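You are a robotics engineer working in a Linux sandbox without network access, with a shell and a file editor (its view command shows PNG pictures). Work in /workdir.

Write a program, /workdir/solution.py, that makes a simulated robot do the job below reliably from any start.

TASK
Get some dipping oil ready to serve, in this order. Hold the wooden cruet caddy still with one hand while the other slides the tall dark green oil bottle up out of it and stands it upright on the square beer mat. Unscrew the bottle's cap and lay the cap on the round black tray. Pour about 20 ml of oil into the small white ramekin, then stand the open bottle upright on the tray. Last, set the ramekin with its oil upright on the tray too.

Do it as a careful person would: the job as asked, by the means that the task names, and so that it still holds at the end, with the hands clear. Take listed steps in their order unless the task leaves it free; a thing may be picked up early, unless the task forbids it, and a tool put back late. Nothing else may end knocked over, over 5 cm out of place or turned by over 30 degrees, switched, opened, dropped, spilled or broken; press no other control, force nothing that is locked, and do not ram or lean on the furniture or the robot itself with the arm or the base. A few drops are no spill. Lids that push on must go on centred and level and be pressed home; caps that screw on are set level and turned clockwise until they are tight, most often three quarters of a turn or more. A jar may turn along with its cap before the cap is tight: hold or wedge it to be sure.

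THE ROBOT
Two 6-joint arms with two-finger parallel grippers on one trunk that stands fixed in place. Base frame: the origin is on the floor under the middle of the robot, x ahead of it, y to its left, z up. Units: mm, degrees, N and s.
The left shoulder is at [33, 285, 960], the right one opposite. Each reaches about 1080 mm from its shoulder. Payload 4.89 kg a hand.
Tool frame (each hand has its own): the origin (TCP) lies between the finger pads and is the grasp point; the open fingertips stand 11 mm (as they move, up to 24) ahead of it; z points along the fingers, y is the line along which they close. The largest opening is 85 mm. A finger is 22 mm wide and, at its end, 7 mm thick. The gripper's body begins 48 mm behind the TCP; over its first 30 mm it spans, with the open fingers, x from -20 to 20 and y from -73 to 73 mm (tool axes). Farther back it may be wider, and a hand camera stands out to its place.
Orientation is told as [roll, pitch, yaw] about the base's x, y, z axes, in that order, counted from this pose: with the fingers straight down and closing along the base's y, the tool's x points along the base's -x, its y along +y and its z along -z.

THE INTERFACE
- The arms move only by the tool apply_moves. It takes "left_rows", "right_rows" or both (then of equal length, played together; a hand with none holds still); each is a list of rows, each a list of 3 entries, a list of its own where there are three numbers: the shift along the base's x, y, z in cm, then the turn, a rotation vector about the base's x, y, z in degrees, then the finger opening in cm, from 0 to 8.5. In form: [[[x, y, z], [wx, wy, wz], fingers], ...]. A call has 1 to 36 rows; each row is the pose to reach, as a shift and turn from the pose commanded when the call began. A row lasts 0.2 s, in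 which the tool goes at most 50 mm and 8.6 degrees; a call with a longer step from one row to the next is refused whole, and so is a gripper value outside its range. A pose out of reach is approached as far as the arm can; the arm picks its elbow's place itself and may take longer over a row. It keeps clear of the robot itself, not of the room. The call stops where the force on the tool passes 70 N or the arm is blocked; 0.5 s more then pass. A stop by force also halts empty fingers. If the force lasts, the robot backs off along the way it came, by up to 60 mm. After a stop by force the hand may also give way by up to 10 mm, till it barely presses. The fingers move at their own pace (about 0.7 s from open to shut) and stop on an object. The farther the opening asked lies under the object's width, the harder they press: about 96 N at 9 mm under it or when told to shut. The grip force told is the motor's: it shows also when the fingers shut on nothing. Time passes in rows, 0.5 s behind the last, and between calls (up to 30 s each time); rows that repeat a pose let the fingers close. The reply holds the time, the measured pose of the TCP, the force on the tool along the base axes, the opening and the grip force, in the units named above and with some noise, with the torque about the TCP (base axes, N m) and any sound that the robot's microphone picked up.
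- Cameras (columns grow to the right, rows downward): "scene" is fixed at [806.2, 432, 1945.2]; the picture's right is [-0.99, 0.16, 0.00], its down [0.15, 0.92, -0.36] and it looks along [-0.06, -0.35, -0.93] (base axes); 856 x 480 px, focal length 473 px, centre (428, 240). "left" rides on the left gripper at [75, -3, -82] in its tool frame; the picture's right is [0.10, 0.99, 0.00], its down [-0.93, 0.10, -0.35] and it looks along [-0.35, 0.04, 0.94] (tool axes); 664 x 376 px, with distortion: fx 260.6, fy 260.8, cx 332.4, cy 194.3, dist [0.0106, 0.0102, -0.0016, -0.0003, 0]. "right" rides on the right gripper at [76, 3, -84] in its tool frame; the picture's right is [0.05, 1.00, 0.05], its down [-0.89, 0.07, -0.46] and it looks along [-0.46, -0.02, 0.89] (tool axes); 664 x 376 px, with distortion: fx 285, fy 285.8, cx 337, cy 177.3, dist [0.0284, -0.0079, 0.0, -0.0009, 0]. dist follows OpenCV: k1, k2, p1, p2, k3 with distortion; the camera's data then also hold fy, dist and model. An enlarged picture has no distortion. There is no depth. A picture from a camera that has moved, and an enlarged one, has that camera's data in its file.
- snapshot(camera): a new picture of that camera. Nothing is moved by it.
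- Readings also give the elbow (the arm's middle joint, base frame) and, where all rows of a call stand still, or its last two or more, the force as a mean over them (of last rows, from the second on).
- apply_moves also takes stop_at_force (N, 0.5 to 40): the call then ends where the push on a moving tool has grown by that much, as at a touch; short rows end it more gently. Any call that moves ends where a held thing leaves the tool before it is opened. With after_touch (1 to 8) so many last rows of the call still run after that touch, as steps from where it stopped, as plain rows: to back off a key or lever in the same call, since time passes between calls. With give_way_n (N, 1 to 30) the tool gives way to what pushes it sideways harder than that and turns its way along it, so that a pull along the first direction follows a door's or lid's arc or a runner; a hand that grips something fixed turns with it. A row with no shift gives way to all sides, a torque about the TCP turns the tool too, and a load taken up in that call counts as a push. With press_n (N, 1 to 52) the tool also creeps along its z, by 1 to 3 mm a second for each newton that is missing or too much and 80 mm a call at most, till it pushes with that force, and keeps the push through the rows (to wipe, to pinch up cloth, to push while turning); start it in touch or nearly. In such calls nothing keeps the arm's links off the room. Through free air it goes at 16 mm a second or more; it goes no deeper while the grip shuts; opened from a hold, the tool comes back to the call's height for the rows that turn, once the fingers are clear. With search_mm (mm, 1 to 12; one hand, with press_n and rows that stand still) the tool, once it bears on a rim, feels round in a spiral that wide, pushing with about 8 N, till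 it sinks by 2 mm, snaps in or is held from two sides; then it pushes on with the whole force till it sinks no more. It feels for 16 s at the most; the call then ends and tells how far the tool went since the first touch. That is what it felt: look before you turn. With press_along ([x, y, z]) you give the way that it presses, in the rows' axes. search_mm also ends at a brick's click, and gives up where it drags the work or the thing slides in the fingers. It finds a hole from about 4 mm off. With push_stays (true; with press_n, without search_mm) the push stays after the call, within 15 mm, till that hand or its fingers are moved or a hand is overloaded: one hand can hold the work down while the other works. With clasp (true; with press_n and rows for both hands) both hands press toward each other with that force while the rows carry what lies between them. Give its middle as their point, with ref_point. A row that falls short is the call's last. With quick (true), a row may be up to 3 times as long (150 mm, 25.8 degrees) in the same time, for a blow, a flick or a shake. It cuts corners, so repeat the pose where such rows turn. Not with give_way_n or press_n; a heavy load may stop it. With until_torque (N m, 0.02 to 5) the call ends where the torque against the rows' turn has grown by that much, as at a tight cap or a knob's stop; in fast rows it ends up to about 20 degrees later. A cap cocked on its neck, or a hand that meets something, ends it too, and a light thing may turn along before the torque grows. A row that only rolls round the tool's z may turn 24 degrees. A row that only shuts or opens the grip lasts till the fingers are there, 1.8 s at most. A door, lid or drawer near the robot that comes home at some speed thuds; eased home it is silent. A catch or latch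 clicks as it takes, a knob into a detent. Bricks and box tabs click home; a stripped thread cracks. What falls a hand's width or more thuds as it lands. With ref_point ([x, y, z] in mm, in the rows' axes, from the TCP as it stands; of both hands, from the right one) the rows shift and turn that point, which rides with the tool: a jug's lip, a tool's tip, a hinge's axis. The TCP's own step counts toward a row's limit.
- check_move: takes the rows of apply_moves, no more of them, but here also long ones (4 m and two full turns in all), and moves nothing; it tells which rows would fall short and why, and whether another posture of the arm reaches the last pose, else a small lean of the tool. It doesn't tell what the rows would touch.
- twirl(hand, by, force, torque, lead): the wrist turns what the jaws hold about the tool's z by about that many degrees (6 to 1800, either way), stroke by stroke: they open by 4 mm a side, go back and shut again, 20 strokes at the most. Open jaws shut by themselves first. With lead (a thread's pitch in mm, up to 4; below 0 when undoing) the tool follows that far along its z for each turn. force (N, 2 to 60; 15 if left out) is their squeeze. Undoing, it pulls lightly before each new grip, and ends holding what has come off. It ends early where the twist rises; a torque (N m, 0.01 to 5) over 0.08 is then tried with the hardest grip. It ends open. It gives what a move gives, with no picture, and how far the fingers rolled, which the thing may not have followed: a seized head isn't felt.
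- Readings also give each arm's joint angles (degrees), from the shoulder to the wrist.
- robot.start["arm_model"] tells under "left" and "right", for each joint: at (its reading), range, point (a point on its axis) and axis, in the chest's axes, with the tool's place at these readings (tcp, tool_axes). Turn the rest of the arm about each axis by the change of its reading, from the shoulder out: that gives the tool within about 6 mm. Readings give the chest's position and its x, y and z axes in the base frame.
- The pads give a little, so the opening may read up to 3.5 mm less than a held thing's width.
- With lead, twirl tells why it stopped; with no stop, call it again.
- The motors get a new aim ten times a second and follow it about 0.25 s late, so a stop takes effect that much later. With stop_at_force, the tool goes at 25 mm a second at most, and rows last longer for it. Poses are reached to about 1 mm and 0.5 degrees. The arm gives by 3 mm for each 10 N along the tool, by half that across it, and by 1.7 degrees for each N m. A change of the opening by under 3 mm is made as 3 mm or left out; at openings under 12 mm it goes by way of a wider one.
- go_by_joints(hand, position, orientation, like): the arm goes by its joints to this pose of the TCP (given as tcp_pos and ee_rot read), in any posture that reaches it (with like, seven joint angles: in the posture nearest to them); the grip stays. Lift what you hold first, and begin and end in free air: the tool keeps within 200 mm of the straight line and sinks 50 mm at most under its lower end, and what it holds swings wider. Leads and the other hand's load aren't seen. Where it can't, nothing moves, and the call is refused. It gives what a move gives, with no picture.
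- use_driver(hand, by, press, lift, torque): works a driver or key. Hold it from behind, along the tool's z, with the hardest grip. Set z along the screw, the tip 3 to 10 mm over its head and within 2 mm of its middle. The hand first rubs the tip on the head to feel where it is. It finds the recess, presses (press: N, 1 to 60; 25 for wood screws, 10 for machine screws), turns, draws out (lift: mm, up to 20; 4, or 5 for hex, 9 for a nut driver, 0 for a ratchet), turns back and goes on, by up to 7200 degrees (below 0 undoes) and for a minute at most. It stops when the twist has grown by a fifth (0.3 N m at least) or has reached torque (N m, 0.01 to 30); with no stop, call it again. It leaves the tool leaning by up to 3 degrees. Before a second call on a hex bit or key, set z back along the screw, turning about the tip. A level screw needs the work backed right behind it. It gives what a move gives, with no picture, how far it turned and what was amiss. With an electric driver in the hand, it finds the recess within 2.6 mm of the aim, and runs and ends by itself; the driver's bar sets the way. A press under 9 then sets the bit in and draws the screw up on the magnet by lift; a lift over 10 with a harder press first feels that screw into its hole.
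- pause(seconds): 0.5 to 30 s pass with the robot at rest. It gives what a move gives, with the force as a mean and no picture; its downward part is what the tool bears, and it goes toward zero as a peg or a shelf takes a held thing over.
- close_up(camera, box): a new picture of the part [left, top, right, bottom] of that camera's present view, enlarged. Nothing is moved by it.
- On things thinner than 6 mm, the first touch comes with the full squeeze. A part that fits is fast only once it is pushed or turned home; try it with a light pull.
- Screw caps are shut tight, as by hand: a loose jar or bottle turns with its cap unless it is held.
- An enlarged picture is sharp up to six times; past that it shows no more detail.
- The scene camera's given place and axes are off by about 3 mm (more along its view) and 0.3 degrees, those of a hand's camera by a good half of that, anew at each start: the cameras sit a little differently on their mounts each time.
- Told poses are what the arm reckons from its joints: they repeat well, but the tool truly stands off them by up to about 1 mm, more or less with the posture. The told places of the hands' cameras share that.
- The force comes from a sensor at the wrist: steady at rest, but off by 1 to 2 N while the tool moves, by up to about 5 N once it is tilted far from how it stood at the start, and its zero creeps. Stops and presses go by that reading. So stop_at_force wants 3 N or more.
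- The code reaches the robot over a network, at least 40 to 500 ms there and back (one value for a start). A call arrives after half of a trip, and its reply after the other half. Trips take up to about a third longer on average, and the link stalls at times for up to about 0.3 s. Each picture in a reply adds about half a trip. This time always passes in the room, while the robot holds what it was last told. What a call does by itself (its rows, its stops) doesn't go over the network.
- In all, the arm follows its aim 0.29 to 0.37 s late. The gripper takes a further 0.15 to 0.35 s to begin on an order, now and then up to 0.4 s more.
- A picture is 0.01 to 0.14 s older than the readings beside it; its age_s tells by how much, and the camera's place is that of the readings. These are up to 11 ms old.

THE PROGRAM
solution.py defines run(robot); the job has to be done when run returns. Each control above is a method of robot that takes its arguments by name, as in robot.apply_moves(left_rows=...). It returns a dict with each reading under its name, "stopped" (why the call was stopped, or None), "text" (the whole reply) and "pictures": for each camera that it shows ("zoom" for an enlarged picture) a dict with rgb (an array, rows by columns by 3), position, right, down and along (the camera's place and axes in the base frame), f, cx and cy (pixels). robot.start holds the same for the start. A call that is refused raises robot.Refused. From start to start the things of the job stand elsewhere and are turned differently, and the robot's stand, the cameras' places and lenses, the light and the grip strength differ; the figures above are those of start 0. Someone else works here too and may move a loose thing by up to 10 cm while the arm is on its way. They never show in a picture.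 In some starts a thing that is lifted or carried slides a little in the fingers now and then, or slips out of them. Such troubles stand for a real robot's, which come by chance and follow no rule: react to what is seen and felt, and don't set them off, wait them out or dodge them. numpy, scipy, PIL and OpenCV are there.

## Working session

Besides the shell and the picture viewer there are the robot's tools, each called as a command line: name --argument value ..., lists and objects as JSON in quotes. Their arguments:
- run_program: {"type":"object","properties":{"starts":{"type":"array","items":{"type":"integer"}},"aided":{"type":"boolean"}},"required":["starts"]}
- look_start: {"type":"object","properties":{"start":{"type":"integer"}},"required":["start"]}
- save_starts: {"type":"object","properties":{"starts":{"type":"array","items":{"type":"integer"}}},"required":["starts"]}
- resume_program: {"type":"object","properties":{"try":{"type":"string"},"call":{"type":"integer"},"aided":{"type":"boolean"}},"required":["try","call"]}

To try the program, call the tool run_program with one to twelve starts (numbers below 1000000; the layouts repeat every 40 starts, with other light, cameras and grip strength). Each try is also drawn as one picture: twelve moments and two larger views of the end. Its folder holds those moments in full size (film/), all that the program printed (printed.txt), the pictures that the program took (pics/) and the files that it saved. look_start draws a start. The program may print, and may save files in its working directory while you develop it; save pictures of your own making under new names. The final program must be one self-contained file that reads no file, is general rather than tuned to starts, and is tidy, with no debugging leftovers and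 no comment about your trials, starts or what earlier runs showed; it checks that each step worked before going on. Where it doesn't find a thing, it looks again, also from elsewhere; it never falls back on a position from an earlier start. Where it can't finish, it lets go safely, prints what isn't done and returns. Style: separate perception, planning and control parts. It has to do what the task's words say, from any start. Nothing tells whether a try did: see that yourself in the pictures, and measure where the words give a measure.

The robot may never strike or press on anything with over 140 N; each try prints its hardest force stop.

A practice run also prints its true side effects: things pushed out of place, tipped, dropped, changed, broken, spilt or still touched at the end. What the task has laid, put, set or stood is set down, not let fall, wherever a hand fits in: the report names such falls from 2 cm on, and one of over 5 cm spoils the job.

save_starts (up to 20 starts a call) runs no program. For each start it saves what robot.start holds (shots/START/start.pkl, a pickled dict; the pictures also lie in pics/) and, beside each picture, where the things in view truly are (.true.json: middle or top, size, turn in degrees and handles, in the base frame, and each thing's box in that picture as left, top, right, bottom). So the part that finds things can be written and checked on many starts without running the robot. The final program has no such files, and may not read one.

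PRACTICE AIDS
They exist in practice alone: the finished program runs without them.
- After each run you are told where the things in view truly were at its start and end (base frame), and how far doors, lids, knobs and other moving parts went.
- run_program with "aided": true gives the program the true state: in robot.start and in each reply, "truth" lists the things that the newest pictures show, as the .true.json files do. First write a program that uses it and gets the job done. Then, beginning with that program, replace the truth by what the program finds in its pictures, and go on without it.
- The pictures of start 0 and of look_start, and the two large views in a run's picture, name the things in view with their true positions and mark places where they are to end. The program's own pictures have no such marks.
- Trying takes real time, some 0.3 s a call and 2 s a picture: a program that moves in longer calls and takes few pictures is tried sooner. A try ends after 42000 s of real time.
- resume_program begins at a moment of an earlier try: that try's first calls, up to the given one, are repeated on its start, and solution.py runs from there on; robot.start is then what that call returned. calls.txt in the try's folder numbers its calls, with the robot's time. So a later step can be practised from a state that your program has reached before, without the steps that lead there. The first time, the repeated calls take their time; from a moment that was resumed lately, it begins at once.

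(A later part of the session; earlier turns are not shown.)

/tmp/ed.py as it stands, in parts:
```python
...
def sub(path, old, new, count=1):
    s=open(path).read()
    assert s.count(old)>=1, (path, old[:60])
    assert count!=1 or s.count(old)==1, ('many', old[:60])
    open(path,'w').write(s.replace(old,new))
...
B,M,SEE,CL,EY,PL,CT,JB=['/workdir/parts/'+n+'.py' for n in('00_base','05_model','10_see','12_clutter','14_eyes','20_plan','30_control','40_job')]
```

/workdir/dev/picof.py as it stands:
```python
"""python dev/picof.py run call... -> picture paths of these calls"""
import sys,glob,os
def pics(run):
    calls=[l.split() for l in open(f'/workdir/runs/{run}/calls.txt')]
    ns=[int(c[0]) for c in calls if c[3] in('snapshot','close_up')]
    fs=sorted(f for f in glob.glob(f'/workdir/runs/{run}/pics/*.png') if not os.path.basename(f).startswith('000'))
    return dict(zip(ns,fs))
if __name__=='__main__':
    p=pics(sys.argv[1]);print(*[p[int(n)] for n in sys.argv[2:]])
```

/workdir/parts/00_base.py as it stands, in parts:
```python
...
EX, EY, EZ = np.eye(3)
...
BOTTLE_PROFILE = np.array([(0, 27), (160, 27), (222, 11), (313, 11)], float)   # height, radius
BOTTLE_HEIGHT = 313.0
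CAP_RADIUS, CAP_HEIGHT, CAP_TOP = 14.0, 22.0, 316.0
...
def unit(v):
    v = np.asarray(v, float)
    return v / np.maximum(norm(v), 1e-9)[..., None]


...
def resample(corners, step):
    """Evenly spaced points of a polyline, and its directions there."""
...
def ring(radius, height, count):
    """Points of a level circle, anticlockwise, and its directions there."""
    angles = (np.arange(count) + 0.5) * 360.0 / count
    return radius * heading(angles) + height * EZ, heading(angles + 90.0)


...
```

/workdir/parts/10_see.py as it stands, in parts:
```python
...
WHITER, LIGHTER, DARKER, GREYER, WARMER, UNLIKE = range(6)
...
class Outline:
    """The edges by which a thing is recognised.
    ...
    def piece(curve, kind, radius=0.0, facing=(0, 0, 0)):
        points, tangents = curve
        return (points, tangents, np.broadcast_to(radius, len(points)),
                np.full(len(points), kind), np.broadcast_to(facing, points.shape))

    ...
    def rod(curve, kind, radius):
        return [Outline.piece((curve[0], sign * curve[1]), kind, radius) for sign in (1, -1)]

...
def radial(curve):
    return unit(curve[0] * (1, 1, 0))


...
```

```bash
cd /workdir && cat parts/10_see.py parts/12_clutter.py
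```

```text
# =============================================================================
# Perception
# =============================================================================

class View:
    """A picture with the camera that took it."""

    def __init__(self, camera, picture):
        self.camera = camera
        self.rgb = np.asarray(picture["rgb"])
        self.size = np.array(self.rgb.shape[1::-1])
        axes = np.column_stack([picture["right"], picture["down"], picture["along"]])
        self.pose = frame(picture["position"], Rotation.from_matrix(axes).as_matrix())
        self.focal = np.array([picture["f"], picture.get("fy", picture["f"])], float)
        self.centre = np.array([picture["cx"], picture["cy"]], float) - 0.5
        self.distortion = picture.get("dist")

    @property
    def eye(self):
        return origin(self.pose)

    def project(self, points):
        """Pixel coordinates and depths of points."""
        local = (np.asarray(points, float) - self.eye) @ self.pose[:3, :3]
        xy = local[..., :2] / np.maximum(local[..., 2:], 1.0)
        if self.distortion is not None:
            k1, k2, p1, p2, k3 = self.distortion
            x, y = np.moveaxis(np.clip(xy, -1.5, 1.5), -1, 0)
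            r2 = x * x + y * y
            xy = xy * (1 + r2 * (k1 + r2 * (k2 + r2 * k3)))[..., None] + np.stack(
                [2 * p1 * x * y + p2 * (r2 + 2 * x * x), p1 * (r2 + 2 * y * y) + 2 * p2 * x * y], -1)
        return xy * self.focal + self.centre, local[..., 2]

    def pixels_per_mm(self, point):
        return self.focal[0] / max(self.project(point)[1], 40.0)

    def log_colour(self, shrink=1.0, blur=1.0):
        """The picture in logarithms, where shade and colour cast only add a constant."""
        rgb = self.rgb.astype(np.float32)
        if shrink < 1.0:
            rgb = cv2.resize(rgb, None, fx=shrink, fy=shrink, interpolation=cv2.INTER_AREA)
        return np.log(cv2.GaussianBlur(rgb, (0, 0), blur) + 12.0)

    def open_pixels(self, balls, point):
        """1 where none of the balls (x, y, z, radius) stands in front of a point's distance."""
        mask = np.ones(self.rgb.shape[:2], np.uint8)
        balls = balls[norm(balls[:, :3] - self.eye) < norm(point - self.eye) + 20.0]
        balls = balls[self.project(balls[:, :3])[1] > balls[:, 3] + 5.0]
        sight = unit(balls[:, :3] - self.eye)
        across = unit(np.cross(sight, self.pose[:3, 1]))
        circle = heading(np.arange(0, 360, 30))[:, :2] @ np.stack([across, np.cross(sight, across)], 1)
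        for corners in self.project(balls[:, None, :3] + balls[:, None, 3:] * circle)[0]:
            cv2.fillConvexPoly(mask, np.clip(corners, -2e4, 2e4).round().astype(np.int32), 0)
        return mask


def sample(image, uv, outside=None):
    """Bilinear samples of an image; beyond its border they repeat it, or take the value given."""
    flat = uv.reshape(-1, 2).astype(np.float32)
    padded = np.resize(flat, (len(flat) // 1024 + 1, 1024, 2))
    border = cv2.BORDER_REPLICATE if outside is None else cv2.BORDER_CONSTANT
    values = cv2.remap(image.astype(np.float32, copy=False), padded, None, cv2.INTER_LINEAR,
                       borderMode=border, borderValue=(outside or 0,) * 4)
    return values.reshape((-1,) + image.shape[2:])[:len(flat)].reshape(uv.shape[:-1] + image.shape[2:])


# How the inner side of an edge differs from the outer one, as weights of log red, green and blue.
WHITER, LIGHTER, DARKER, GREYER, WARMER, UNLIKE = range(6)
CONTRASTS = np.array([(0, .4, .6), (.6, .4, 0), (-.6, -.2, -.2), (-1.3, .1, .7),
                      (1.3, .5, -1.5), (.4, .3, .3)], np.float32)


class Outline:
    """The edges by which a thing is recognised.

    Each is a point and a direction on a rod; the edge is that rod's right-hand
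    silhouette.  It shows when the line of sight has a positive share along its facing.
    The roughness is how far the edges that a picture shows may lie off on the whole.
    """

    def __init__(self, *pieces, roughness=0.3):
        self.roughness = roughness
        columns = [np.concatenate(column) for column in zip(*pieces)]
        self.points, self.tangents, self.radii, self.kinds, self.facings = columns
        self.middle = (self.points.min(0) + self.points.max(0)) / 2

    @staticmethod
    def piece(curve, kind, radius=0.0, facing=(0, 0, 0)):
        points, tangents = curve
        return (points, tangents, np.broadcast_to(radius, len(points)),
                np.full(len(points), kind), np.broadcast_to(facing, points.shape))

    @staticmethod
    def rod(curve, kind, radius):
        return [Outline.piece((curve[0], sign * curve[1]), kind, radius) for sign in (1, -1)]

    def about(self, point):
        """The same outline in a frame whose origin is that point."""
        return Outline((self.points - point, self.tangents, self.radii, self.kinds, self.facings),
                       roughness=self.roughness)

    def seen(self, view, pose):
        """Edge points, their pixels, outward pixel normals, and which of them show."""
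        centres = transform(pose, self.points)
        sight = unit(centres - view.eye)
        tangents = unit(rotate(pose, self.tangents))
        outward = np.cross(sight, tangents)
        points = centres + self.radii[:, None] * unit(outward)
        uv, depth = view.project(points)
        along = unit(view.project(points + tangents)[0] - uv)
        shows = ((np.sum(rotate(pose, self.facings) * sight, -1) >= 0)
                 & (norm(outward) > 0.22) & (depth > 30.0))
        return points, uv, np.stack([-along[..., 1], along[..., 0]], -1), shows


def radial(curve):
    return unit(curve[0] * (1, 1, 0))


def ramekin_outline():
    rim = ring(RAMEKIN_RADIUS - RAMEKIN_BEAD, RAMEKIN_HEIGHT - RAMEKIN_BEAD, 56)
    foot = ring(40.2, 3.0, 40)
    return Outline(Outline.piece(rim, WHITER, RAMEKIN_BEAD, radial(rim) - 0.06 * EZ),
                   Outline.piece((rim[0][::2], -rim[1][::2]), UNLIKE, RAMEKIN_BEAD, -radial(rim)[::2]),
                   Outline.piece(foot, WHITER, 3.0, -radial(foot) + 0.1 * EZ))


def mat_outline():
    corners = np.array(rectangle(MAT_HALF, MAT_HALF, MAT_THICKNESS))
    return Outline(*[Outline.piece(resample([0.88 * a + 0.12 * b, 0.12 * a + 0.88 * b], 6.0), WHITER)
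                     for a, b in zip(corners[:-1], corners[1:])])


def tray_outline():
    return Outline(Outline.piece(ring(TRAY_RADIUS - 2.0, TRAY_RIM - 2.0, 72), GREYER, 2.0), roughness=2.0)


def caddy_outline():
    pieces = Outline.rod(resample(handle_curve(), 22.0), WARMER, ROD_RADIUS)
    inner = resample(rectangle(*(CADDY_HALF - CADDY_BOARD), CADDY_WALL - 1.0)[::-1], 19.0)
    outer = resample(rectangle(*CADDY_HALF, CADDY_WALL - 1.0), 20.5)
    return Outline(*pieces, Outline.piece(inner, LIGHTER),
                   Outline.piece(outer, UNLIKE, facing=np.cross(outer[1], EZ)), roughness=1.0)


def bottle_outline(capped, lowest=0.0):
    """The bottle from a height up: a caddy hides what is below its wall."""
    axis = resample([(lowest + 10.0) * EZ, 284.0 * EZ], 9.0)
    pieces = Outline.rod(axis, DARKER, np.interp(axis[0][:, 2], *BOTTLE_PROFILE.T))
    if capped:
        top = ring(CAP_RADIUS - 0.3, CAP_TOP, 16)
        pieces += Outline.rod(resample([297.0 * EZ, 314.0 * EZ], 5.0), UNLIKE, CAP_RADIUS)
        pieces += [Outline.piece(top, UNLIKE, facing=facing) for facing in (-EZ, -radial(top))]
    else:
        top = ring(11.0, BOTTLE_HEIGHT, 16)
        pieces.append(Outline.piece(top, DARKER, facing=radial(top)))
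    if not lowest:
        foot = ring(26.5, 1.0, 20)
        pieces.append(Outline.piece(foot, DARKER, facing=-radial(foot)))
    return Outline(*pieces, roughness=0.8)


def cap_outline():
    return Outline(Outline.piece(ring(CAP_RADIUS - 0.2, CAP_HEIGHT, 28), UNLIKE),
                   *Outline.rod(resample([3.0 * EZ, 20.0 * EZ], 4.0), UNLIKE, CAP_RADIUS))


OUTLINES = {"ramekin": ramekin_outline(), "mat": mat_outline(), "tray": tray_outline(),
            "caddy": caddy_outline(), "cap": cap_outline()}
SEARCH_STEP, SEARCH_TILE, DIRECTIONS = 4.0, 60.0, 24
PULL_REACHES = (7.0, 5.0, 4.0, 3.0, 2.0, 2.0)
SLIDING = np.array([5.0, 18.0, 5.0])    # how far a thing may well shift (x, z) and turn (Y) between the fingers
IN_VIEW = 0.35      # the least share of an outline that has to show


def edge_agreement(colour, kind, normals, at=None, faint=0.02):
    """How well the gradient of one contrast fits outward normals: 0 .. 1, at pixels or everywhere."""
    channel = colour @ CONTRASTS[kind]
    slope = np.dstack([cv2.Sobel(channel, cv2.CV_32F, *order, scale=-1 / 8) for order in ((1, 0), (0, 1))])
    if at is not None:
        slope = sample(slope, at)
    slope /= np.sqrt(np.sum(slope * slope, -1, keepdims=True) + np.float32(faint ** 2))
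    cosine = slope @ normals.T.astype(np.float32) if at is None else np.sum(slope * normals, -1)
    square = np.square(cosine if kind == UNLIKE else np.maximum(cosine, 0))
    return square * square


def nudge(pose, freedom, amounts):
    """A pose changed in its own frame: shifted (x, y, z), turned (X, Y, Z) or widened (s)."""
    for letter, amount in zip(freedom, amounts):
        if letter == "s":
            pose = pose @ np.diag([1 + amount / 100, 1 + amount / 100, 1, 1])
        else:
            axis = np.eye(3)["xyz".index(letter.lower())]
            pose = pose @ (slide(axis, amount) if letter.islower() else turn(axis, amount))
    return pose


def nearest_edges(colour, outline, uv, normals, reach):
    """For each edge of an outline: how many pixels outward the picture's edge lies, and its strength."""
    offsets = np.linspace(-reach, reach, 33)
    profile = np.exp(sample(colour, uv[:, None] + offsets[:, None] * normals[:, None]))
    profile /= profile.mean(1, keepdims=True)
    slope = -np.gradient(np.einsum("msc,mc->ms", profile, CONTRASTS[outline.kinds]), offsets, axis=1)
    slope = np.where(outline.kinds[:, None] == UNLIKE, np.abs(slope), slope)
    peaks = (slope[:, 1:-1] >= slope[:, :-2]) & (slope[:, 1:-1] > slope[:, 2:])
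    merit = peaks * np.maximum(slope[:, 1:-1], 0) * (1 - 0.7 * (offsets[1:-1] / reach) ** 2)
    rows, peak = np.arange(len(uv)), merit.argmax(1) + 1
    before, top, after = (slope[rows, peak + k] for k in (-1, 0, 1))
    fraction = np.clip(0.5 * (after - before) / np.maximum(2 * top - before - after, 1e-6), -1, 1)
    return offsets[peak] + fraction * (offsets[1] - offsets[0]), merit.max(1)


@dataclass
class Sighting:
    """Where a camera saw a thing or, with no camera, where it is remembered."""
    pose: np.ndarray
    doubt: np.ndarray       # covariance of the position
    match: float = 0.6      # share of the edges in sight that were found
    in_sight: float = 1.0   # share of the outline that nothing hides
    camera: str = None

    @property
    def merit(self):
        return (self.match - 0.3) * self.in_sight ** 0.5

    @property
    def convincing(self):
        return self.in_sight > IN_VIEW and self.merit > 0.25


class Look:
    """An outline laid over a view near a pose; the balls may hide parts of it."""

    def __init__(self, view, outline, pose, balls):
        self.view, self.outline = view, outline
        middle = transform(pose, outline.middle[None])[0]
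        self.scale, self.mask = view.pixels_per_mm(middle), view.open_pixels(balls, middle)
        self.colour = view.log_colour(blur=max(0.7, 0.4 * self.scale))
        self.camera_doubt = 1.5 + 0.003 * norm(middle - view.eye)
        self.shrink = min(1.0, 0.5 / self.scale)

    @cached_property
    def votes(self):
        """For each kind and direction of edge, a coarse map of where the view shows one; the last kind is blank."""
        colour = self.view.log_colour(self.shrink, 1.0)
        height, width = colour.shape[:2]
        mask = cv2.resize(self.mask, (width, height), interpolation=cv2.INTER_NEAREST)[..., None]
        normals = heading(np.arange(DIRECTIONS) * 360.0 / DIRECTIONS)[:, :2]
        votes = np.zeros((len(CONTRASTS) + 1, DIRECTIONS, height + 2, width + 2), np.int8)
        for kind in np.unique(self.outline.kinds):
            votes[kind, :, 1:-1, 1:-1] = np.moveaxis((edge_agreement(colour, kind, normals) - 0.2) * 100 * mask, -1, 0)
        return votes

    def scores(self, poses, steps=np.zeros((1, 2))):
        """The votes for the outline at each of the poses, shifted by each of the level steps."""
        points, uv, normal, shows = self.outline.seen(self.view, poses)
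        if np.mean(np.all((uv > 0) & (uv < self.view.size), -1)) < 0.15:
            return np.zeros((len(poses), len(steps)), np.int32)
        height, width = self.votes.shape[2:]
        drift = np.stack([self.view.project(points + axis)[0] - uv for axis in (EX, EY)], -1) * self.shrink
        pixel = np.float32((uv + 0.5) * self.shrink + 1.0)[..., None] + np.float32(drift) @ np.float32(steps.T)
        direction = np.round(azimuth(normal) * DIRECTIONS / 360.0).astype(int) % DIRECTIONS
        layer = np.where(shows, self.outline.kinds, len(CONTRASTS)) * DIRECTIONS + direction
        index = (np.int32(layer[..., None]) * height + np.int32(np.clip(pixel[..., 1, :], 0, height - 1))) * width
        index += np.int32(np.clip(pixel[..., 0, :], 0, width - 1))
        return self.votes.take(index).sum(1, dtype=np.int32)

    def search(self, poses, reach, keep=3):
        """The best matches among the poses, each shifted level by up to reach (x, y)."""
        reach, matches, found = np.broadcast_to(reach, 2), [], []
        steps = grid(*[spread(min(half, SEARCH_TILE / 2), SEARCH_STEP) for half in reach])
        for tile in grid(spread(reach[0], SEARCH_TILE), spread(reach[1], SEARCH_TILE)):
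            total = self.scores(frame((*tile, 0)) @ poses, steps)
            which, step = np.unravel_index(total.argmax(), total.shape)
            matches.append((total.max(), frame((*tile + steps[step], 0)) @ poses[which]))
        for score, pose in sorted(matches, key=lambda match: -match[0]):
            if score > 0 and len(found) < keep and all(norm(origin(pose - other)) > 15.0 for other in found):
                found.append(pose)
        return found

    def pulls(self, pose, freedom, reach, offset=0.0):
        """For each edge: how far the view's edge lies outward, its weight, and how far the freedoms move it.

        Two more freedoms follow those named: the offset of the whole outline to the right and down, in mm.
        """
        _, uv, normals, shows = self.outline.seen(self.view, pose)
        moved = [self.outline.seen(self.view, nudge(pose, letter, [0.1]))[1] - uv for letter in freedom]
        uv = uv + offset * self.scale
        gap, strength = nearest_edges(self.colour, self.outline, uv, normals, max(reach * self.scale, 2.0))
        weight = shows * (sample(self.mask, uv, 0) > 0.99) * np.minimum(strength / 0.03, 1.0)
        return gap / self.scale, weight, np.c_[np.einsum("kmc,mc->mk", moved, normals) / (0.1 * self.scale), normals]

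    def tally(self, pose, offset=0.0):
        """Which edges face the camera, which of these nothing hides, and which of those the view has."""
        _, uv, normals, shows = self.outline.seen(self.view, pose)
        uv = uv + offset * self.scale
        gap, strength = nearest_edges(self.colour, self.outline, uv, normals, max(3.0 * self.scale, 2.5))
        agreement = np.zeros(len(uv))
        for kind in np.unique(self.outline.kinds):
            own = self.outline.kinds == kind
            agreement[own] = edge_agreement(self.colour, kind, normals[own], (uv + gap[:, None] * normals)[own], 0.012)
        visible = shows & (sample(self.mask, uv, 0) > 0.99)
        return shows, visible, visible & (strength > 0) & (np.abs(gap) < 0.5 + 1.2 * self.scale) & (agreement > 0.5)

    def refine(self, pose, freedom):
        """Pulls the outline onto the edges of the view."""
        for reach in PULL_REACHES:
            gap, weight, slope = self.pulls(pose, freedom, reach)
            pose = nudge(pose, freedom, robust_step(gap, weight, slope[:, :-2], reach, np.full(len(freedom), 0.01)))
        shows, visible, found = self.tally(pose)
        slope = self.pulls(pose, "xyz" + freedom.strip("xyz"), 0.0)[2][found, :-2]
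        slope /= (self.outline.roughness + 0.1 / self.scale) * max(shows.sum(), 1) ** 0.5
        doubt = np.linalg.inv(slope.T @ slope + 1e-4 * np.eye(slope.shape[1]))[:3, :3]
        doubt = pose[:3, :3] @ doubt @ pose[:3, :3].T + self.camera_doubt ** 2 * np.eye(3)
        return Sighting(pose, doubt, found.sum() / max(visible.sum(), 1), visible.sum() / max(shows.sum(), 1),
                        self.view.camera)

    def sight(self, poses, reach, freedom):
        """The best fit of the outline at the first of the poses or near any."""
        return max((self.refine(pose, freedom) for pose in (poses[0], *self.search(poses, reach))),
                   key=lambda fit: fit.merit)


def robust_step(gap, weight, slope, reach, stiffness, so_far=0.0):
    """The change that best closes most of the gaps, against springs that pull all changes back to nothing."""
    change = np.zeros(len(stiffness))
    for _ in range(6):
        trusted = slope.T * weight / (1 + ((gap - slope @ change) / (0.35 * reach)) ** 2) ** 2
        change = np.linalg.solve(trusted @ slope + np.diag(stiffness), trusted @ gap - stiffness * so_far)
    return change


def fit_slide(looks, pose):
    """How a thing has slid (x, z, Y) between fingers that close along its y, and the share of edges that say so."""
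    guesses = grid(spread(12.0, 4.0), np.arange(-48.0, 13.0, 4.0), spread(14.0, 1.2))
    poses = pose @ frame(guesses[:, :2] @ (EX, EZ)) @ turn(EY, guesses[:, 2])
    scores = sum(look.scores(poses)[:, 0] for look in looks) / 100 - 0.3 * norm(guesses / SLIDING) ** 2
    stiffness = (2.0 / np.r_[SLIDING, np.repeat([look.camera_doubt for look in looks], 2)]) ** 2
    fits, guess = [], np.zeros(3)
    for _ in range(5):
        amounts = np.r_[guess, np.zeros(2 * len(looks))]
        offsets = amounts[3:].reshape(-1, 2)
        for reach in PULL_REACHES:
            slid = nudge(pose, "xzY", amounts)
            gaps, weights, slopes = zip(*[look.pulls(slid, "xzY", reach, at) for look, at in zip(looks, offsets)])
            slope = np.c_[np.vstack(slopes)[:, :3], block_diag(*[part[:, 3:] for part in slopes])]
            amounts += robust_step(np.concatenate(gaps), np.concatenate(weights), slope, reach, stiffness, amounts)
        _, visible, found = sum(np.sum(look.tally(nudge(pose, "xzY", amounts), at), 1) for look, at in zip(looks, offsets))
        fits.append((found - 0.15 * stiffness @ amounts ** 2, amounts[:3], found / max(visible, 1)))
        scores[norm((guesses - guess) / SLIDING) < 0.9] = -np.inf
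        guess = guesses[scores.argmax()]
    return max(fits, key=lambda fit: fit[0])[1:]


def variants(name, pose):
    """The ways a thing can be turned where it stands, and what a fit may change about them."""
    if name == "caddy":
        return pose @ turn(EZ, np.arange(0.0, 180.0, 5.0)), "xyZ"
    if name == "mat":
        return pose @ turn(EZ, np.arange(0.0, 90.0, 7.5)), "xyZ"
    return pose[None], "xy"


CLUTTER_CELL, CLUTTER_TOP = 8.0, 320.0
TABLE_X, TABLE_Y = np.arange(440.0, 1350.0, CLUTTER_CELL), np.arange(-800.0, 1000.0, CLUTTER_CELL)


def outside_hull(corners, points):
    """How far points lie outside the level convex hull of the corners."""
    sides = ConvexHull(corners[:, :2]).equations
    return (points[..., :2] @ sides[:, :2].T + sides[:, 2]).max(-1)


def sharp_patches(marked, brightness):
    """The marked patches with a sharp border: things have one, a sheen has none."""
    count, labels = cv2.connectedComponents(marked)
    kernel = np.ones((3, 3), np.uint8)
    border = marked > cv2.erode(marked, kernel)
    sharp = cv2.morphologyEx(brightness, cv2.MORPH_GRADIENT, kernel)[border] > 0.4
    keep = np.bincount(labels[border], sharp, count) > 12 + 0.35 * np.bincount(labels[border], None, count)
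    return keep[labels].astype(np.uint8)


def clutter_heights(views, table_z, known, balls):
    """Heights of the other things on the table, such as a standing menu, cell by cell.

    A cell is built up as far as its column looks pale from above, unless a hand's
    camera sees bare table at its foot.  Outside the scene camera's view the hands'
    cameras decide.  Known holds points of the things of the job; the balls cover
    these things and the arms.
    """
    levels = np.arange(5.0, CLUTTER_TOP, 10.0)
    points = grid(TABLE_X, TABLE_Y, table_z + levels).reshape(len(TABLE_X), len(TABLE_Y), -1, 3)
    feet = points[:, :, 0]
    slack = cv2.getStructuringElement(cv2.MORPH_ELLIPSE, (7, 7))
    from_above = np.zeros(points.shape[:3])
    pale_votes, bare_foot = np.zeros(feet.shape[:2]), np.zeros(feet.shape[:2], bool)
    for view in views:
        colour, uv = view.log_colour(blur=0.5), view.project(points)[0]
        mask = view.open_pixels(balls, view.eye - 1e4 * EZ)
        between = uv[outside_hull(known, feet) < 0, 0]
        table = sample(colour, between)[sample(mask, between, 0) > 0.99]
        if len(table) < 50:
            continue
        red, green, blue = np.moveaxis(colour - np.median(table, 0), -1, 0)
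        pale = sharp_patches(((green > 0.3) & (blue > 0.45)) * mask, green.copy())
        unlike = (np.hypot(red - green, blue - green) > 0.18) | (np.abs(green) > 0.45)
        pale, unlike = (sample((2.0 * cv2.dilate(marked * mask, slack) - 1.0) * mask, uv, 0)
                        for marked in (pale, unlike))
        if view.camera == "scene":
            from_above = pale
        else:
            pale_votes += pale[..., 3:15].mean(-1) > 0.4
            bare_foot |= unlike[..., :6].mean(-1) < -0.5
    rise = np.cumsum(from_above + 0.01, -1)
    heights = np.where(rise.max(-1) >= 4.0, levels[rise.argmax(-1)] + 10.0, 0.0)
    heights[(np.abs(from_above).sum(-1) < 4.0) & (rise[..., -1] > 0) & (pale_votes >= 2)] = CLUTTER_TOP
    heights[bare_foot | (cKDTree(known[:, :2]).query(feet[..., :2])[0] < 18.0)] = 0.0
    return heights
```

```bash
cd /workdir && cat dev/t15.py dev/t14.py dev/ed.py dev/build.sh; ls runs/015_start73/*.pkl | head -50; ls runs
```

```text
"""offline check of fit_slide against truth: python dev/t15.py files"""
import sys,time;sys.path.insert(0,'/workdir/dev')
from t14 import *
np.set_printoptions(linewidth=250,precision=1,suppress=True,sign=' ',floatmode='fixed');E=[];v='-q' not in sys.argv
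for f in [a for a in sys.argv[1:] if a[0]!='-']:
    D=pickle.load(open(f,'rb'));h=S.origin(D['grip'])[2];P=D['pose']@S.frame(h*S.EZ);O=S.bottle_outline(D['capped'],D.get('lowest',0)).about(h*S.EZ)
    t=time.time();L=[S.Look(mk(w),O,P,b) for n,w,b in D['views'] if '-own' not in sys.argv or w['camera']==D['hand']]
    if not L: continue
    a,m=S.fit_slide(L,P);Q=S.nudge(P,'xzY',a)@S.frame(-h*S.EZ)
    c=lambda Q:S.transform(S.inverse(Q),np.array([D['truth']['centre']]))[0]-(0,0,156.5)
    tl=lambda Q:S.angle_between(Q[:3,2],S.EZ)-D['truth']['tilt']
    if D['capped'] and D['lid']:
        d=np.subtract(D['lid']['centre'],D['truth']['centre'])
        if abs(S.norm(d)-148.5)<3 and abs(S.angle_between(d,S.EZ)-D['truth']['tilt'])<1.2: tl=lambda Q:np.degrees(np.arcsin(S.unit(d)@Q[:3,0]))
    ends=np.array([[0,0,0],[0,0,313.]]);mv=S.norm(S.transform(Q,ends)-S.transform(D['pose'],ends)).max()
    E.append([*c(Q)[::2],tl(Q),m])
    if v or S.norm(c(Q))>6 or abs(tl(Q))>2 or m<.6: print(f[-15:-4],len(L),f'{time.time()-t:.1f}s',a,f'm{m:.2f} mv{mv:4.1f} err before',c(D['pose'])[::2],f'{tl(D["pose"]):4.1f} after',c(Q)[::2],f'{tl(Q):4.1f}')
print('rms',np.sqrt(np.mean(np.square(E),0))[:3],'match %.3f'%np.mean(E,0)[3])
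"""python dev/t14.py own|other files... overlays believed outline -> /tmp/a.png"""
import sys;sys.path.insert(0,'/workdir/dev')
from common import *
import sol as S
def mk(d):
    v=S.View.__new__(S.View);v.__dict__.update(d);return v
if __name__=='__main__':
    ims=[]
    for f in sys.argv[2:]:
        D=pickle.load(open(f,'rb'))
        for n,w,balls in D['views']:
            if (w['camera']==D['hand'])!=(sys.argv[1]=='own'): continue
            v=mk(w);v.rgb=(255*(v.rgb/255)**.6).astype(np.uint8);O=S.bottle_outline(D['capped']);m=v.open_pixels(balls,S.transform(D['pose'],O.middle[None])[0])
            im=draw(v,O,D['pose']);im[cv2.morphologyEx(m,cv2.MORPH_GRADIENT,np.ones((2,2)))>0]=(0,128,255)
            k=min(664/im.shape[1],376/im.shape[0]);im=cv2.resize(im,None,fx=k,fy=k)[:376,:664];im=np.pad(im,((0,376-im.shape[0]),(0,664-im.shape[1]),(0,0)))
            cv2.putText(im,f.split('/')[-2][-2:]+f' #{n}',(3,14),0,.5,(255,255,0));ims.append(im)
    while len(ims)%3: ims.append(0*ims[0])
    cv2.imwrite('/tmp/a.png',np.vstack([np.hstack(ims[i:i+3]) for i in range(0,len(ims),3)])[...,::-1])
import re
def sub(path, old, new, count=1):
    s=open(path).read()
    assert s.count(old)>=1, (path, old[:60])
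    assert count!=1 or s.count(old)==1, ('many', old[:60])
    open(path,'w').write(s.replace(old,new))
def between(path, start, end, new):
    s=open(path).read();a=s.index(start);b=s.index(end,a) if end else len(s)
    open(path,'w').write(s[:a]+new+s[b:])
B,M,SEE,CL,EY,PL,CT,JB=['/workdir/parts/'+n+'.py' for n in('00_base','05_model','10_see','12_clutter','14_eyes','20_plan','30_control','40_job')]
cd /workdir; cat parts/*.py > dev/sol.py
if [ "$1" = final ]; then cp dev/sol.py solution.py; else cat dev/sol.py dev/hook.py $@ > solution.py; fi
runs/015_start73/slide044.pkl
runs/015_start73/slide049.pkl
runs/015_start73/slide083.pkl
runs/015_start73/slide086.pkl
runs/015_start73/slide089.pkl
runs/015_start73/slide120.pkl
runs/015_start73/slide124.pkl
runs/015_start73/slide137.pkl
runs/015_start73/slide142.pkl
runs/015_start73/slide155.pkl
runs/015_start73/slide159.pkl
runs/015_start73/slide163.pkl
runs/015_start73/slide167.pkl
runs/015_start73/slide171.pkl
runs/015_start73/slide175.pkl
runs/015_start73/slide179.pkl
runs/015_start73/slide183.pkl
runs/015_start73/slide187.pkl
runs/015_start73/slide191.pkl
runs/015_start73/slide195.pkl
runs/015_start73/slide199.pkl
runs/015_start73/slide203.pkl
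runs/015_start73/slide207.pkl
runs/015_start73/slide215.pkl
runs/015_start73/slide218.pkl
003_start0
004_start7
005_start7
006_start7
007_start7
008_start7
009_start7
010_start0
010_start11
010_start13
010_start15
010_start18
010_start24
010_start34
010_start36
010_start38
010_start39
010_start4
010_start9
011_start0
011_start13
011_start38
011_start7
012_start13
013_start43
013_start44
013_start46
013_start49
013_start51
013_start54
013_start62
013_start64
013_start69
013_start7
013_start73
013_start76
015_start44
015_start54
015_start73
015_start76
```

```bash
cd /workdir && cat dev/mock.py dev/mockall.sh dev/replay.py
```

```text
"""Kinematic mock of the whole job on saved layouts: python dev/mock.py [-p seed] starts"""
import sys,time,traceback;sys.path.insert(0,'/workdir/dev')
from common import *
import sol as S
from scipy.spatial.transform import Rotation as Rot
S.time.sleep=lambda t:None
class Robot:
    class Refused(Exception):pass
    def __init__(s,d):
        s.start=d;s.P={h:S.tool_pose(d,h) for h in S.HANDS};s.w={h:85. for h in S.HANDS};s.t=0;s.block={h:0 for h in S.HANDS};s.minclear=99;s.maxz=0
    def reply(s):
        r={'stopped':None,'time_s':s.t,'text':''}
        for h in S.HANDS:
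            r[h+'_tcp_pos']=S.origin(s.P[h]);r[h+'_ee_rot']=Rot.from_matrix((s.P[h]@S.FINGERS_DOWN)[:3,:3]).as_euler('xyz',degrees=True);r[h+'_grip_width']=s.w[h];r[h+'_force']=[0,0,0];r[h+'_moment']=[0,0,0]
        return r
    def apply_moves(s,left_rows=None,right_rows=None,**k):
        h='left' if left_rows else 'right';rows=left_rows or right_rows;P0=s.P[h];assert len(rows)<=36
        for d,w,g in rows:
            P=S.frame(S.origin(P0)+10*np.array(d),Rot.from_rotvec(w,degrees=True).as_matrix()@P0[:3,:3]);tb=S.turn_between(s.P[h],P)
            assert S.norm(S.origin(P)-S.origin(s.P[h]))<50 and (S.norm(tb)<8.6 or abs(tb@P[:3,2])>.999*S.norm(tb) and S.norm(tb)<24),(d,w,tb)
            s.P[h]=P;s.w[h]=max(g*10,s.block[h])
        s.t+=.2*len(rows)+.8
        return s.reply()
    def pause(s,seconds): s.t+=seconds;return s.reply()
    def twirl(s,hand,**k):
        s.P[hand]=s.P[hand]@S.turn(S.EZ,-150);s.w[hand]=s.block[hand]=27.3;s.t+=20;return dict(s.reply(),stopped='it has come off its thread and is still held')
def clutter(s,W):
    import os
    f=f'/workdir/dev/cache/clutter{s}.npy'
    if os.path.exists(f): return np.load(f)
    return S.NO_BALLS
def go(s,seed=None,verbose=False):
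    d,T=load(s);R=Robot(d);log=LOG[0]=[];rng=np.random.default_rng(None if seed is None else seed*100+s)
    def survey(job):
        W=job.world;W.poses={n:tpose(S,T[NAMES[n]]) for n in NAMES};W.table_z=W.poses['caddy'][2,3]
        for n in('bottle','ramekin','tray'): W.poses[n]=S.frame(W.position(n))
        W.poses['tray']=S.nudge(W.poses['tray'],'s',[T['round tray']['size'][0]/3.5-100])
        four=('mat','tray','ramekin','caddy');W.table=S.table_points(np.vstack([W.footprint(n) for n in four]));W.middle=np.mean([W.position(n) for n in four],0)
        W.clutter=clutter(s,W)
        if seed is not None:
            for _ in range(200):
                n=four[rng.integers(4)];sh=S.heading(rng.uniform(0,360))*rng.uniform(40,100);fp=W.footprint(n)+sh;fp=S.resample(np.vstack([fp,fp[:1]]),10)[0]
                if all(S.outside_hull(W.footprint(o),fp).min()>10 for o in four if o!=n) and S.cKDTree(W.clutter[:,:2]).query(fp[:,:2])[0].min()>10 and fp[:,0].min()>W.table[:,0].min()-10 and (W.position(n)+sh)[0]<max(1030,W.position(n)[0]):
                    W.set_pose(n,S.frame(sh)@W.poses[n]);log.append(f'[{n} {sh[0]:.0f},{sh[1]:.0f}]');break
        for h in S.HANDS: job.stand_back(h)
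    S.Job.survey=survey;S.Eyes.locate=lambda *a,**k:[1]
    S.Eyes.bottle_slide=lambda *a:None
    class G:
        def __init__(s,e,c,*a): s.v=0;s.e=e;W=e.world;r=S.origin(W.tools[c]@W.arms[c].mount)-W.position('ramekin');log.append(f'watch({S.norm(r):.0f},{90-S.angle_between(r,S.EZ):.0f},{S.wrap(S.azimuth(r)-S.azimuth(W.position("bottle")-W.position("ramekin"))):.0f})')
        def read(s):
            if S.angle_between(s.e.world.poses['bottle'][:3,2],S.EZ)>83 or s.v: s.v+=3
            return s.v
    S.OilGauge=G
    def close_on(self,hand): grip=self.grips[hand];R.block[hand]=grip.width;orig['close_on'](self,hand);log.append(f'{hand[0].upper()}+{grip.thing[:3]}({self.world.arms[hand].leeway(self.world.arms[hand].posture(R.P[hand])[0]):.0f})')
    def lower(self,hand,drop): self.trace(hand,[S.slide(S.EZ,-drop)@R.P[hand]]);log.append(f'{hand[0].upper()}-({self.world.arms[hand].leeway(self.world.arms[hand].posture(R.P[hand])[0]):.0f})')
    def release(self,hand): R.block[hand]=0;orig['release'](self,hand)
    def best(o,w):
        b=orig['best'](o,w)
        if w.startswith('draw'): log.append(f'm{b.merit:.0f} lean{S.angle_between((b.path[-1]@S.inverse(b.grip.pose))[:3,2],S.EZ):.0f}')
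        if w.startswith('slide'): c=b.path[[0,-1]]@S.inverse(b.grip.pose);log.append(f'SLIDE({S.norm(S.origin(c[1]-c[0])):.0f},{S.turn_between(*c)[2]:.0f})')
        return b
    S.Hands.close=close_on;S.Hands.lower=lower;S.Hands.release=release;S.best=best
    S.print=lambda *a:log.append('\n     !!'+' '.join(a)) if not a[0].startswith('Done') else None
    t=time.time()
    try: S.run(R)
    except Exception: log.append(traceback.format_exc())
    print(f'{s:2d} cpu{time.time()-t:.0f} sim{R.t:.0f}',' '.join(log),flush=True)
np.set_printoptions(linewidth=250,precision=0,suppress=True)
_route=S.Router.find
def route(r):
    t=time.time();self=r.space
    try:
        w=_route(r);z=S.origin(w)[:,2]
        if self.hand in self.world.held and z.max()-max(z[0],z[-1])>60: LOG[0].append(f'HIGH{z.max()-max(z[0],z[-1]):.0f}/{len(w)}')
        return w
    finally:
        if time.time()-t>3:
            e=r.ends;print('   slow route %.1f'%(time.time()-t),self.hand,self.world.held.get(self.hand,[0])[0],S.origin(e).ravel(),S.azimuth(e[:,:3,2]),self.arm.posture(e)[0].ravel(),r.end_room,S.origin(self.world.tools[S.OTHER[self.hand]]),self.world.position('bottle'))
S.Router.find=route;LOG=[0]
orig={'close_on':S.Hands.close,'release':S.Hands.release,'best':S.best}
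if __name__=='__main__':
    a=sys.argv[1:];seed=None
    if a[0]=='-p': seed=int(a[1]);a=a[2:]
    S.ATTEMPTS=1;S.Job.attempt.__defaults__=(1,)
    for s in map(int,a): go(s,seed)
cd /workdir; export OMP_NUM_THREADS=1 OPENBLAS_NUM_THREADS=1
python dev/mock.py $@ $(seq 0 19) > /tmp/m1.txt & python dev/mock.py $@ $(seq 20 39) > /tmp/m2.txt; wait; cat /tmp/m1.txt /tmp/m2.txt | grep -v 'Not done'
"""python dev/replay.py runs... : replays the survey on stored pictures, pickles (world, clutter args) to dev/cache/survey{start}.pkl"""
import sys;sys.path.insert(0,'/workdir/dev')
from mock import *
from picof import pics
for run in sys.argv[1:]:
    s=int(run.split('start')[1]);d,T=load(s);R=Robot(d);it=iter(pics(run).values())
    P=[(f.split('_')[-1][:-4],pic(f[:-4])) for f in list(it)[:28]];snaps=P[:4];eye={c:p['position'] for c,p in snaps}
    R.snapshot=lambda camera:{'pictures':{camera:(snaps.pop(0)[1] if len(snaps)==4 else dict(snaps)[camera])}}
    def cu(camera,box):
        L=S.View(camera,dict(snaps)[camera])
        def cost(p):
            v=S.View(camera,p);c=(np.array([[0,0],v.size])-v.centre)/v.focal
            return np.abs(L.project(S.transform(v.pose,np.c_[c,[1,1]]*500))[0].mean(0)-np.reshape(box,(2,2)).mean(0)).sum()+10*S.norm(v.eye-L.eye)
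        return {'pictures':{'zoom':min([p for c,p in P if c=='zoom'],key=cost)}}
    R.close_up=cu
    ch=S.clutter_heights;A=[]
    S.clutter_heights=lambda *a:(A.append(a),ch(*a))[1]
    job=S.Job(R)
    try: job.survey()
    except S.Failure as e: print(e)
    S.clutter_heights=ch
    print(run,[np.round(S.norm((job.world.position(n)-T[NAMES[n]]['centre'])[:2]),1) for n in job.world.poses if NAMES[n] in T],{k:(v['centre'],v['pivot'],v['now']) for k,v in T.items() if 'menu' in k})
    pickle.dump((job.world,A[0]),open(f'/workdir/dev/cache/survey{s}.pkl','wb'))
```

```bash
cd /workdir && sh dev/build.sh && python dev/t15.py runs/015_start*/slide*.pkl -q; python dev/t14.py other runs/015_start73/slide1{55,71,87}.pkl runs/015_start76/slide1[4-6]*.pkl; ls runs/015_start76/*.pkl
```

```text
54/slide039 2 0.4s [  2.5   0.6 -11.3] m0.38 mv50.3 err before [ 27.2 -34.7] -12.4 after [  0.5 -37.8] -1.1
73/slide124 2 0.3s [ -1.5 -20.7  -0.1] m0.69 mv20.7 err before [-0.1 -3.2] -0.0 after [  1.4  17.5] -0.0
73/slide155 2 0.3s [-1.0  3.3  0.5] m0.59 mv 3.9 err before [-0.3  4.3]  0.3 after [ 0.4  1.0]  0.5
73/slide159 2 0.3s [-0.8  6.3  1.5] m0.59 mv 7.5 err before [ 0.8  4.6]  0.2 after [ 0.8 -1.7]  0.9
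73/slide171 2 0.3s [-1.0 -4.3  0.7] m0.68 mv 5.0 err before [-0.1  4.0] -0.5 after [ 0.4  8.3] -0.1
73/slide175 2 0.3s [ -1.7 -14.3   0.6] m0.67 mv14.6 err before [ 0.6  4.7]  0.3 after [  1.8  19.0]  0.6
73/slide191 2 0.3s [ -1.4 -10.2   0.3] m0.74 mv10.4 err before [ 0.4  4.0] -0.1 after [  1.6  14.2]  0.1
73/slide199 2 0.3s [ -1.0 -11.3   0.4] m0.72 mv11.5 err before [ 0.2  4.3]  0.2 after [  0.9  15.6]  0.5
rms [ 1.5  7.0  0.5] match 0.763
runs/015_start76/slide033.pkl
runs/015_start76/slide037.pkl
runs/015_start76/slide057.pkl
runs/015_start76/slide060.pkl
runs/015_start76/slide063.pkl
runs/015_start76/slide075.pkl
runs/015_start76/slide078.pkl
runs/015_start76/slide109.pkl
runs/015_start76/slide113.pkl
runs/015_start76/slide126.pkl
runs/015_start76/slide130.pkl
runs/015_start76/slide135.pkl
runs/015_start76/slide148.pkl
runs/015_start76/slide152.pkl
runs/015_start76/slide156.pkl
runs/015_start76/slide160.pkl
runs/015_start76/slide164.pkl
runs/015_start76/slide168.pkl
runs/015_start76/slide172.pkl
runs/015_start76/slide176.pkl
runs/015_start76/slide181.pkl
runs/015_start76/slide185.pkl
runs/015_start76/slide190.pkl
runs/015_start76/slide194.pkl
runs/015_start76/slide198.pkl
runs/015_start76/slide202.pkl
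runs/015_start76/slide210.pkl
runs/015_start76/slide213.pkl
runs/015_start76/slide226.pkl
runs/015_start76/slide229.pkl
```

View /tmp/a.png

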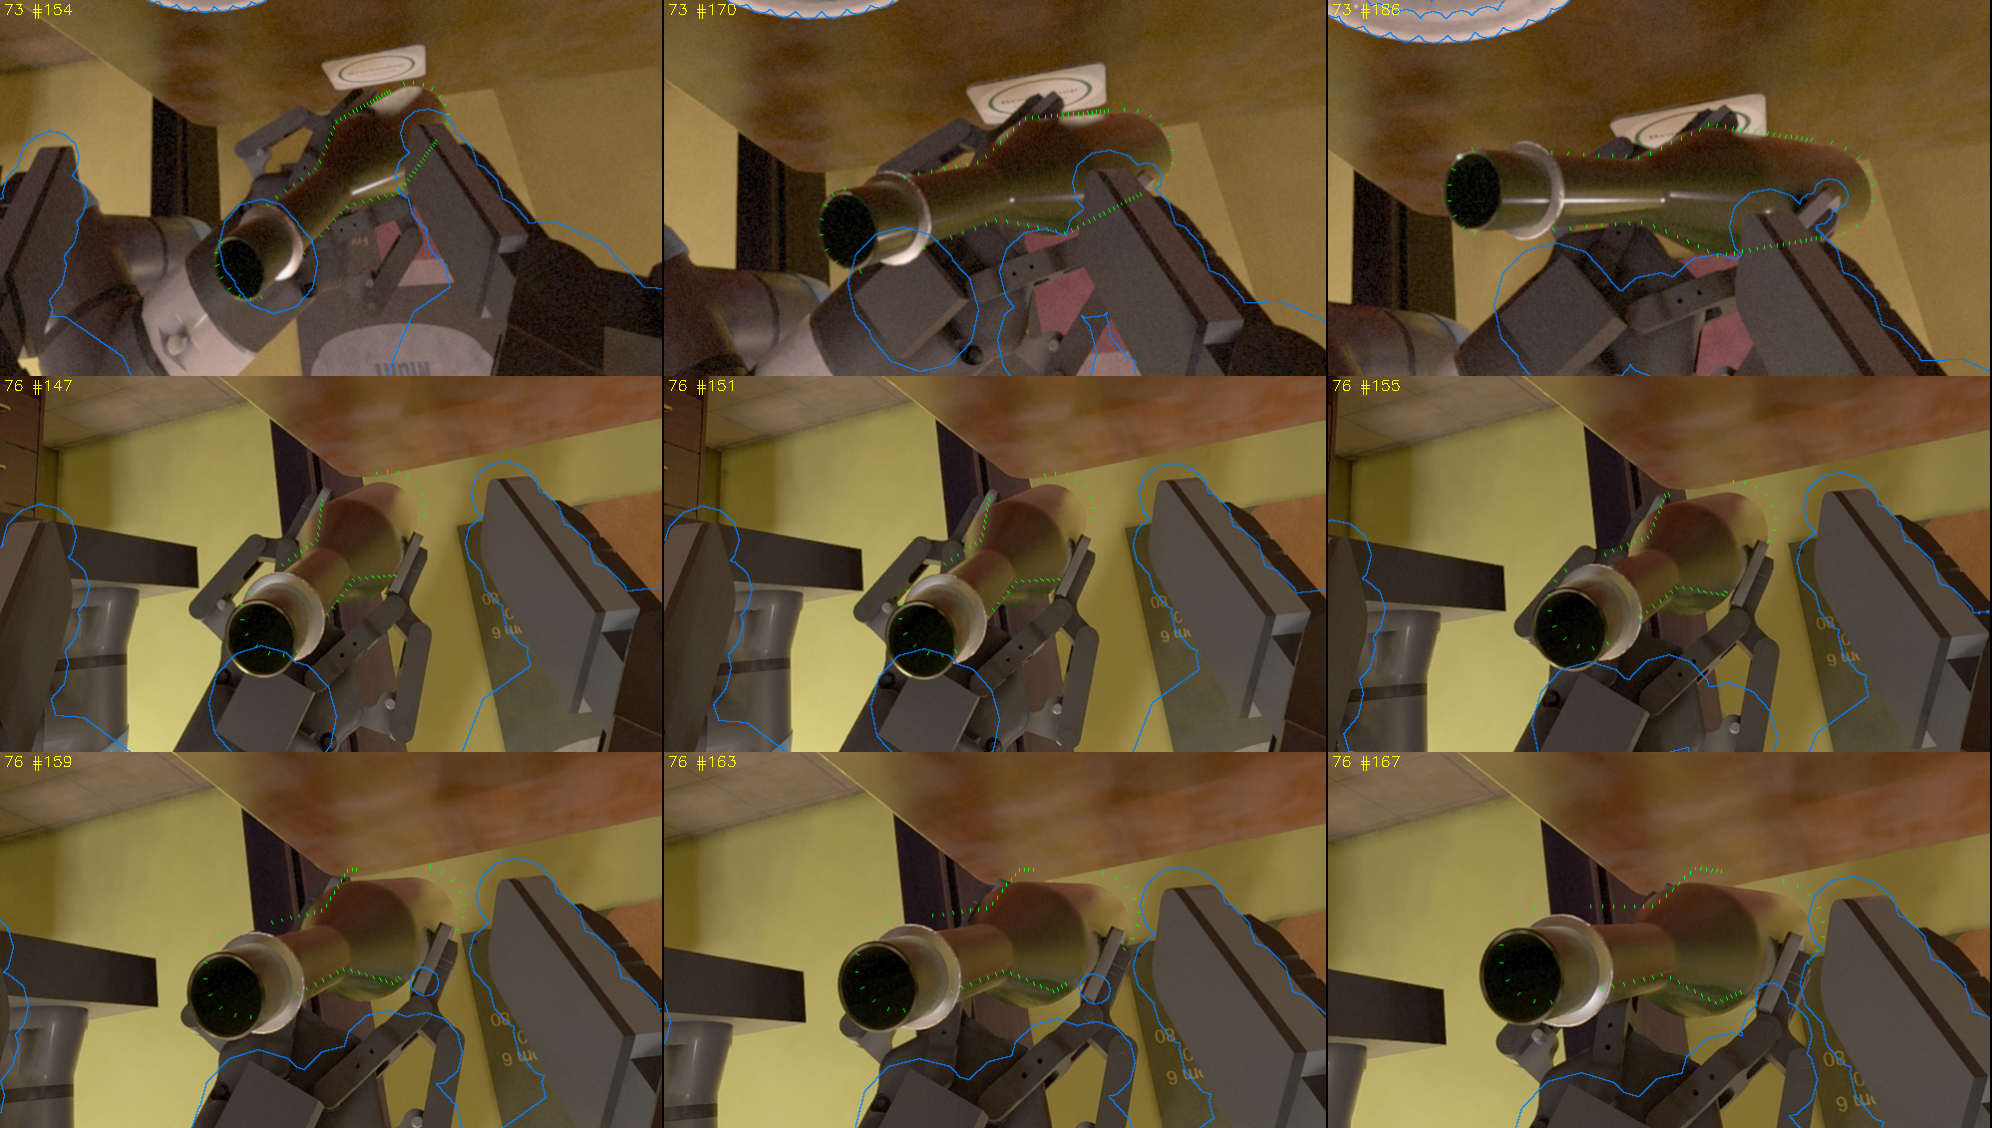

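```bash
cd /workdir && python - <<'E'
import sys;sys.path.insert(0,'dev')
from ed import *
sub(SEE,'''        top = ring(11.0, BOTTLE_HEIGHT, 16)
        pieces.append(Outline.piece(top, DARKER, facing=radial(top)))
''','''        lip, along = ring(11.0, BOTTLE_HEIGHT, 16)
        pieces += Outline.rod(resample([288.5 * EZ, 292.5 * EZ], 1.0), WHITER, COLLAR_RADIUS)
        pieces += [Outline.piece(ring(10.3, BOTTLE_HEIGHT, 28), DARKER, facing=-EZ),
                   Outline.piece((lip, -along), DARKER, facing=EZ - 0.5 * unit(lip * (1, 1, 0)))]
''')
sub(B,'BOTTLE_HEIGHT = 313.0','BOTTLE_HEIGHT, COLLAR_RADIUS = 313.0, 14.5')
E
sh dev/build.sh && python dev/t15.py runs/015_start*/slide*.pkl -q;  python dev/t14.py own runs/015_start73/slide1{20,24,55,71,87}.pkl runs/015_start76/slide1{09,48,60,94}.pkl
```

```text
54/slide039 2 0.5s [  2.5   0.6 -11.3] m0.38 mv50.3 err before [ 27.2 -34.7] -12.4 after [  0.5 -37.8] -1.1
73/slide120 2 0.4s [ -1.3 -17.9  -0.0] m0.69 mv17.9 err before [-0.6 -2.9]  0.2 after [  0.8  15.0]  0.2
73/slide124 2 0.4s [ -1.7 -21.0  -0.2] m0.69 mv21.1 err before [-0.1 -3.2] -0.0 after [  1.8  17.8] -0.1
73/slide159 2 0.4s [-0.4  5.6  0.8] m0.59 mv 6.1 err before [ 0.8  4.6]  0.2 after [ 0.8 -1.0]  0.6
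76/slide109 2 0.4s [ -0.4 -19.3   0.3] m0.69 mv19.3 err before [-0.4  3.0] -0.0 after [-0.2 22.3]  0.2
76/slide135 2 0.4s [-2.9  6.3  2.1] m0.59 mv 9.8 err before [-6.6  7.6] -0.1 after [-4.9  1.1]  1.5
rms [ 1.6  6.7  0.4] match 0.766
```

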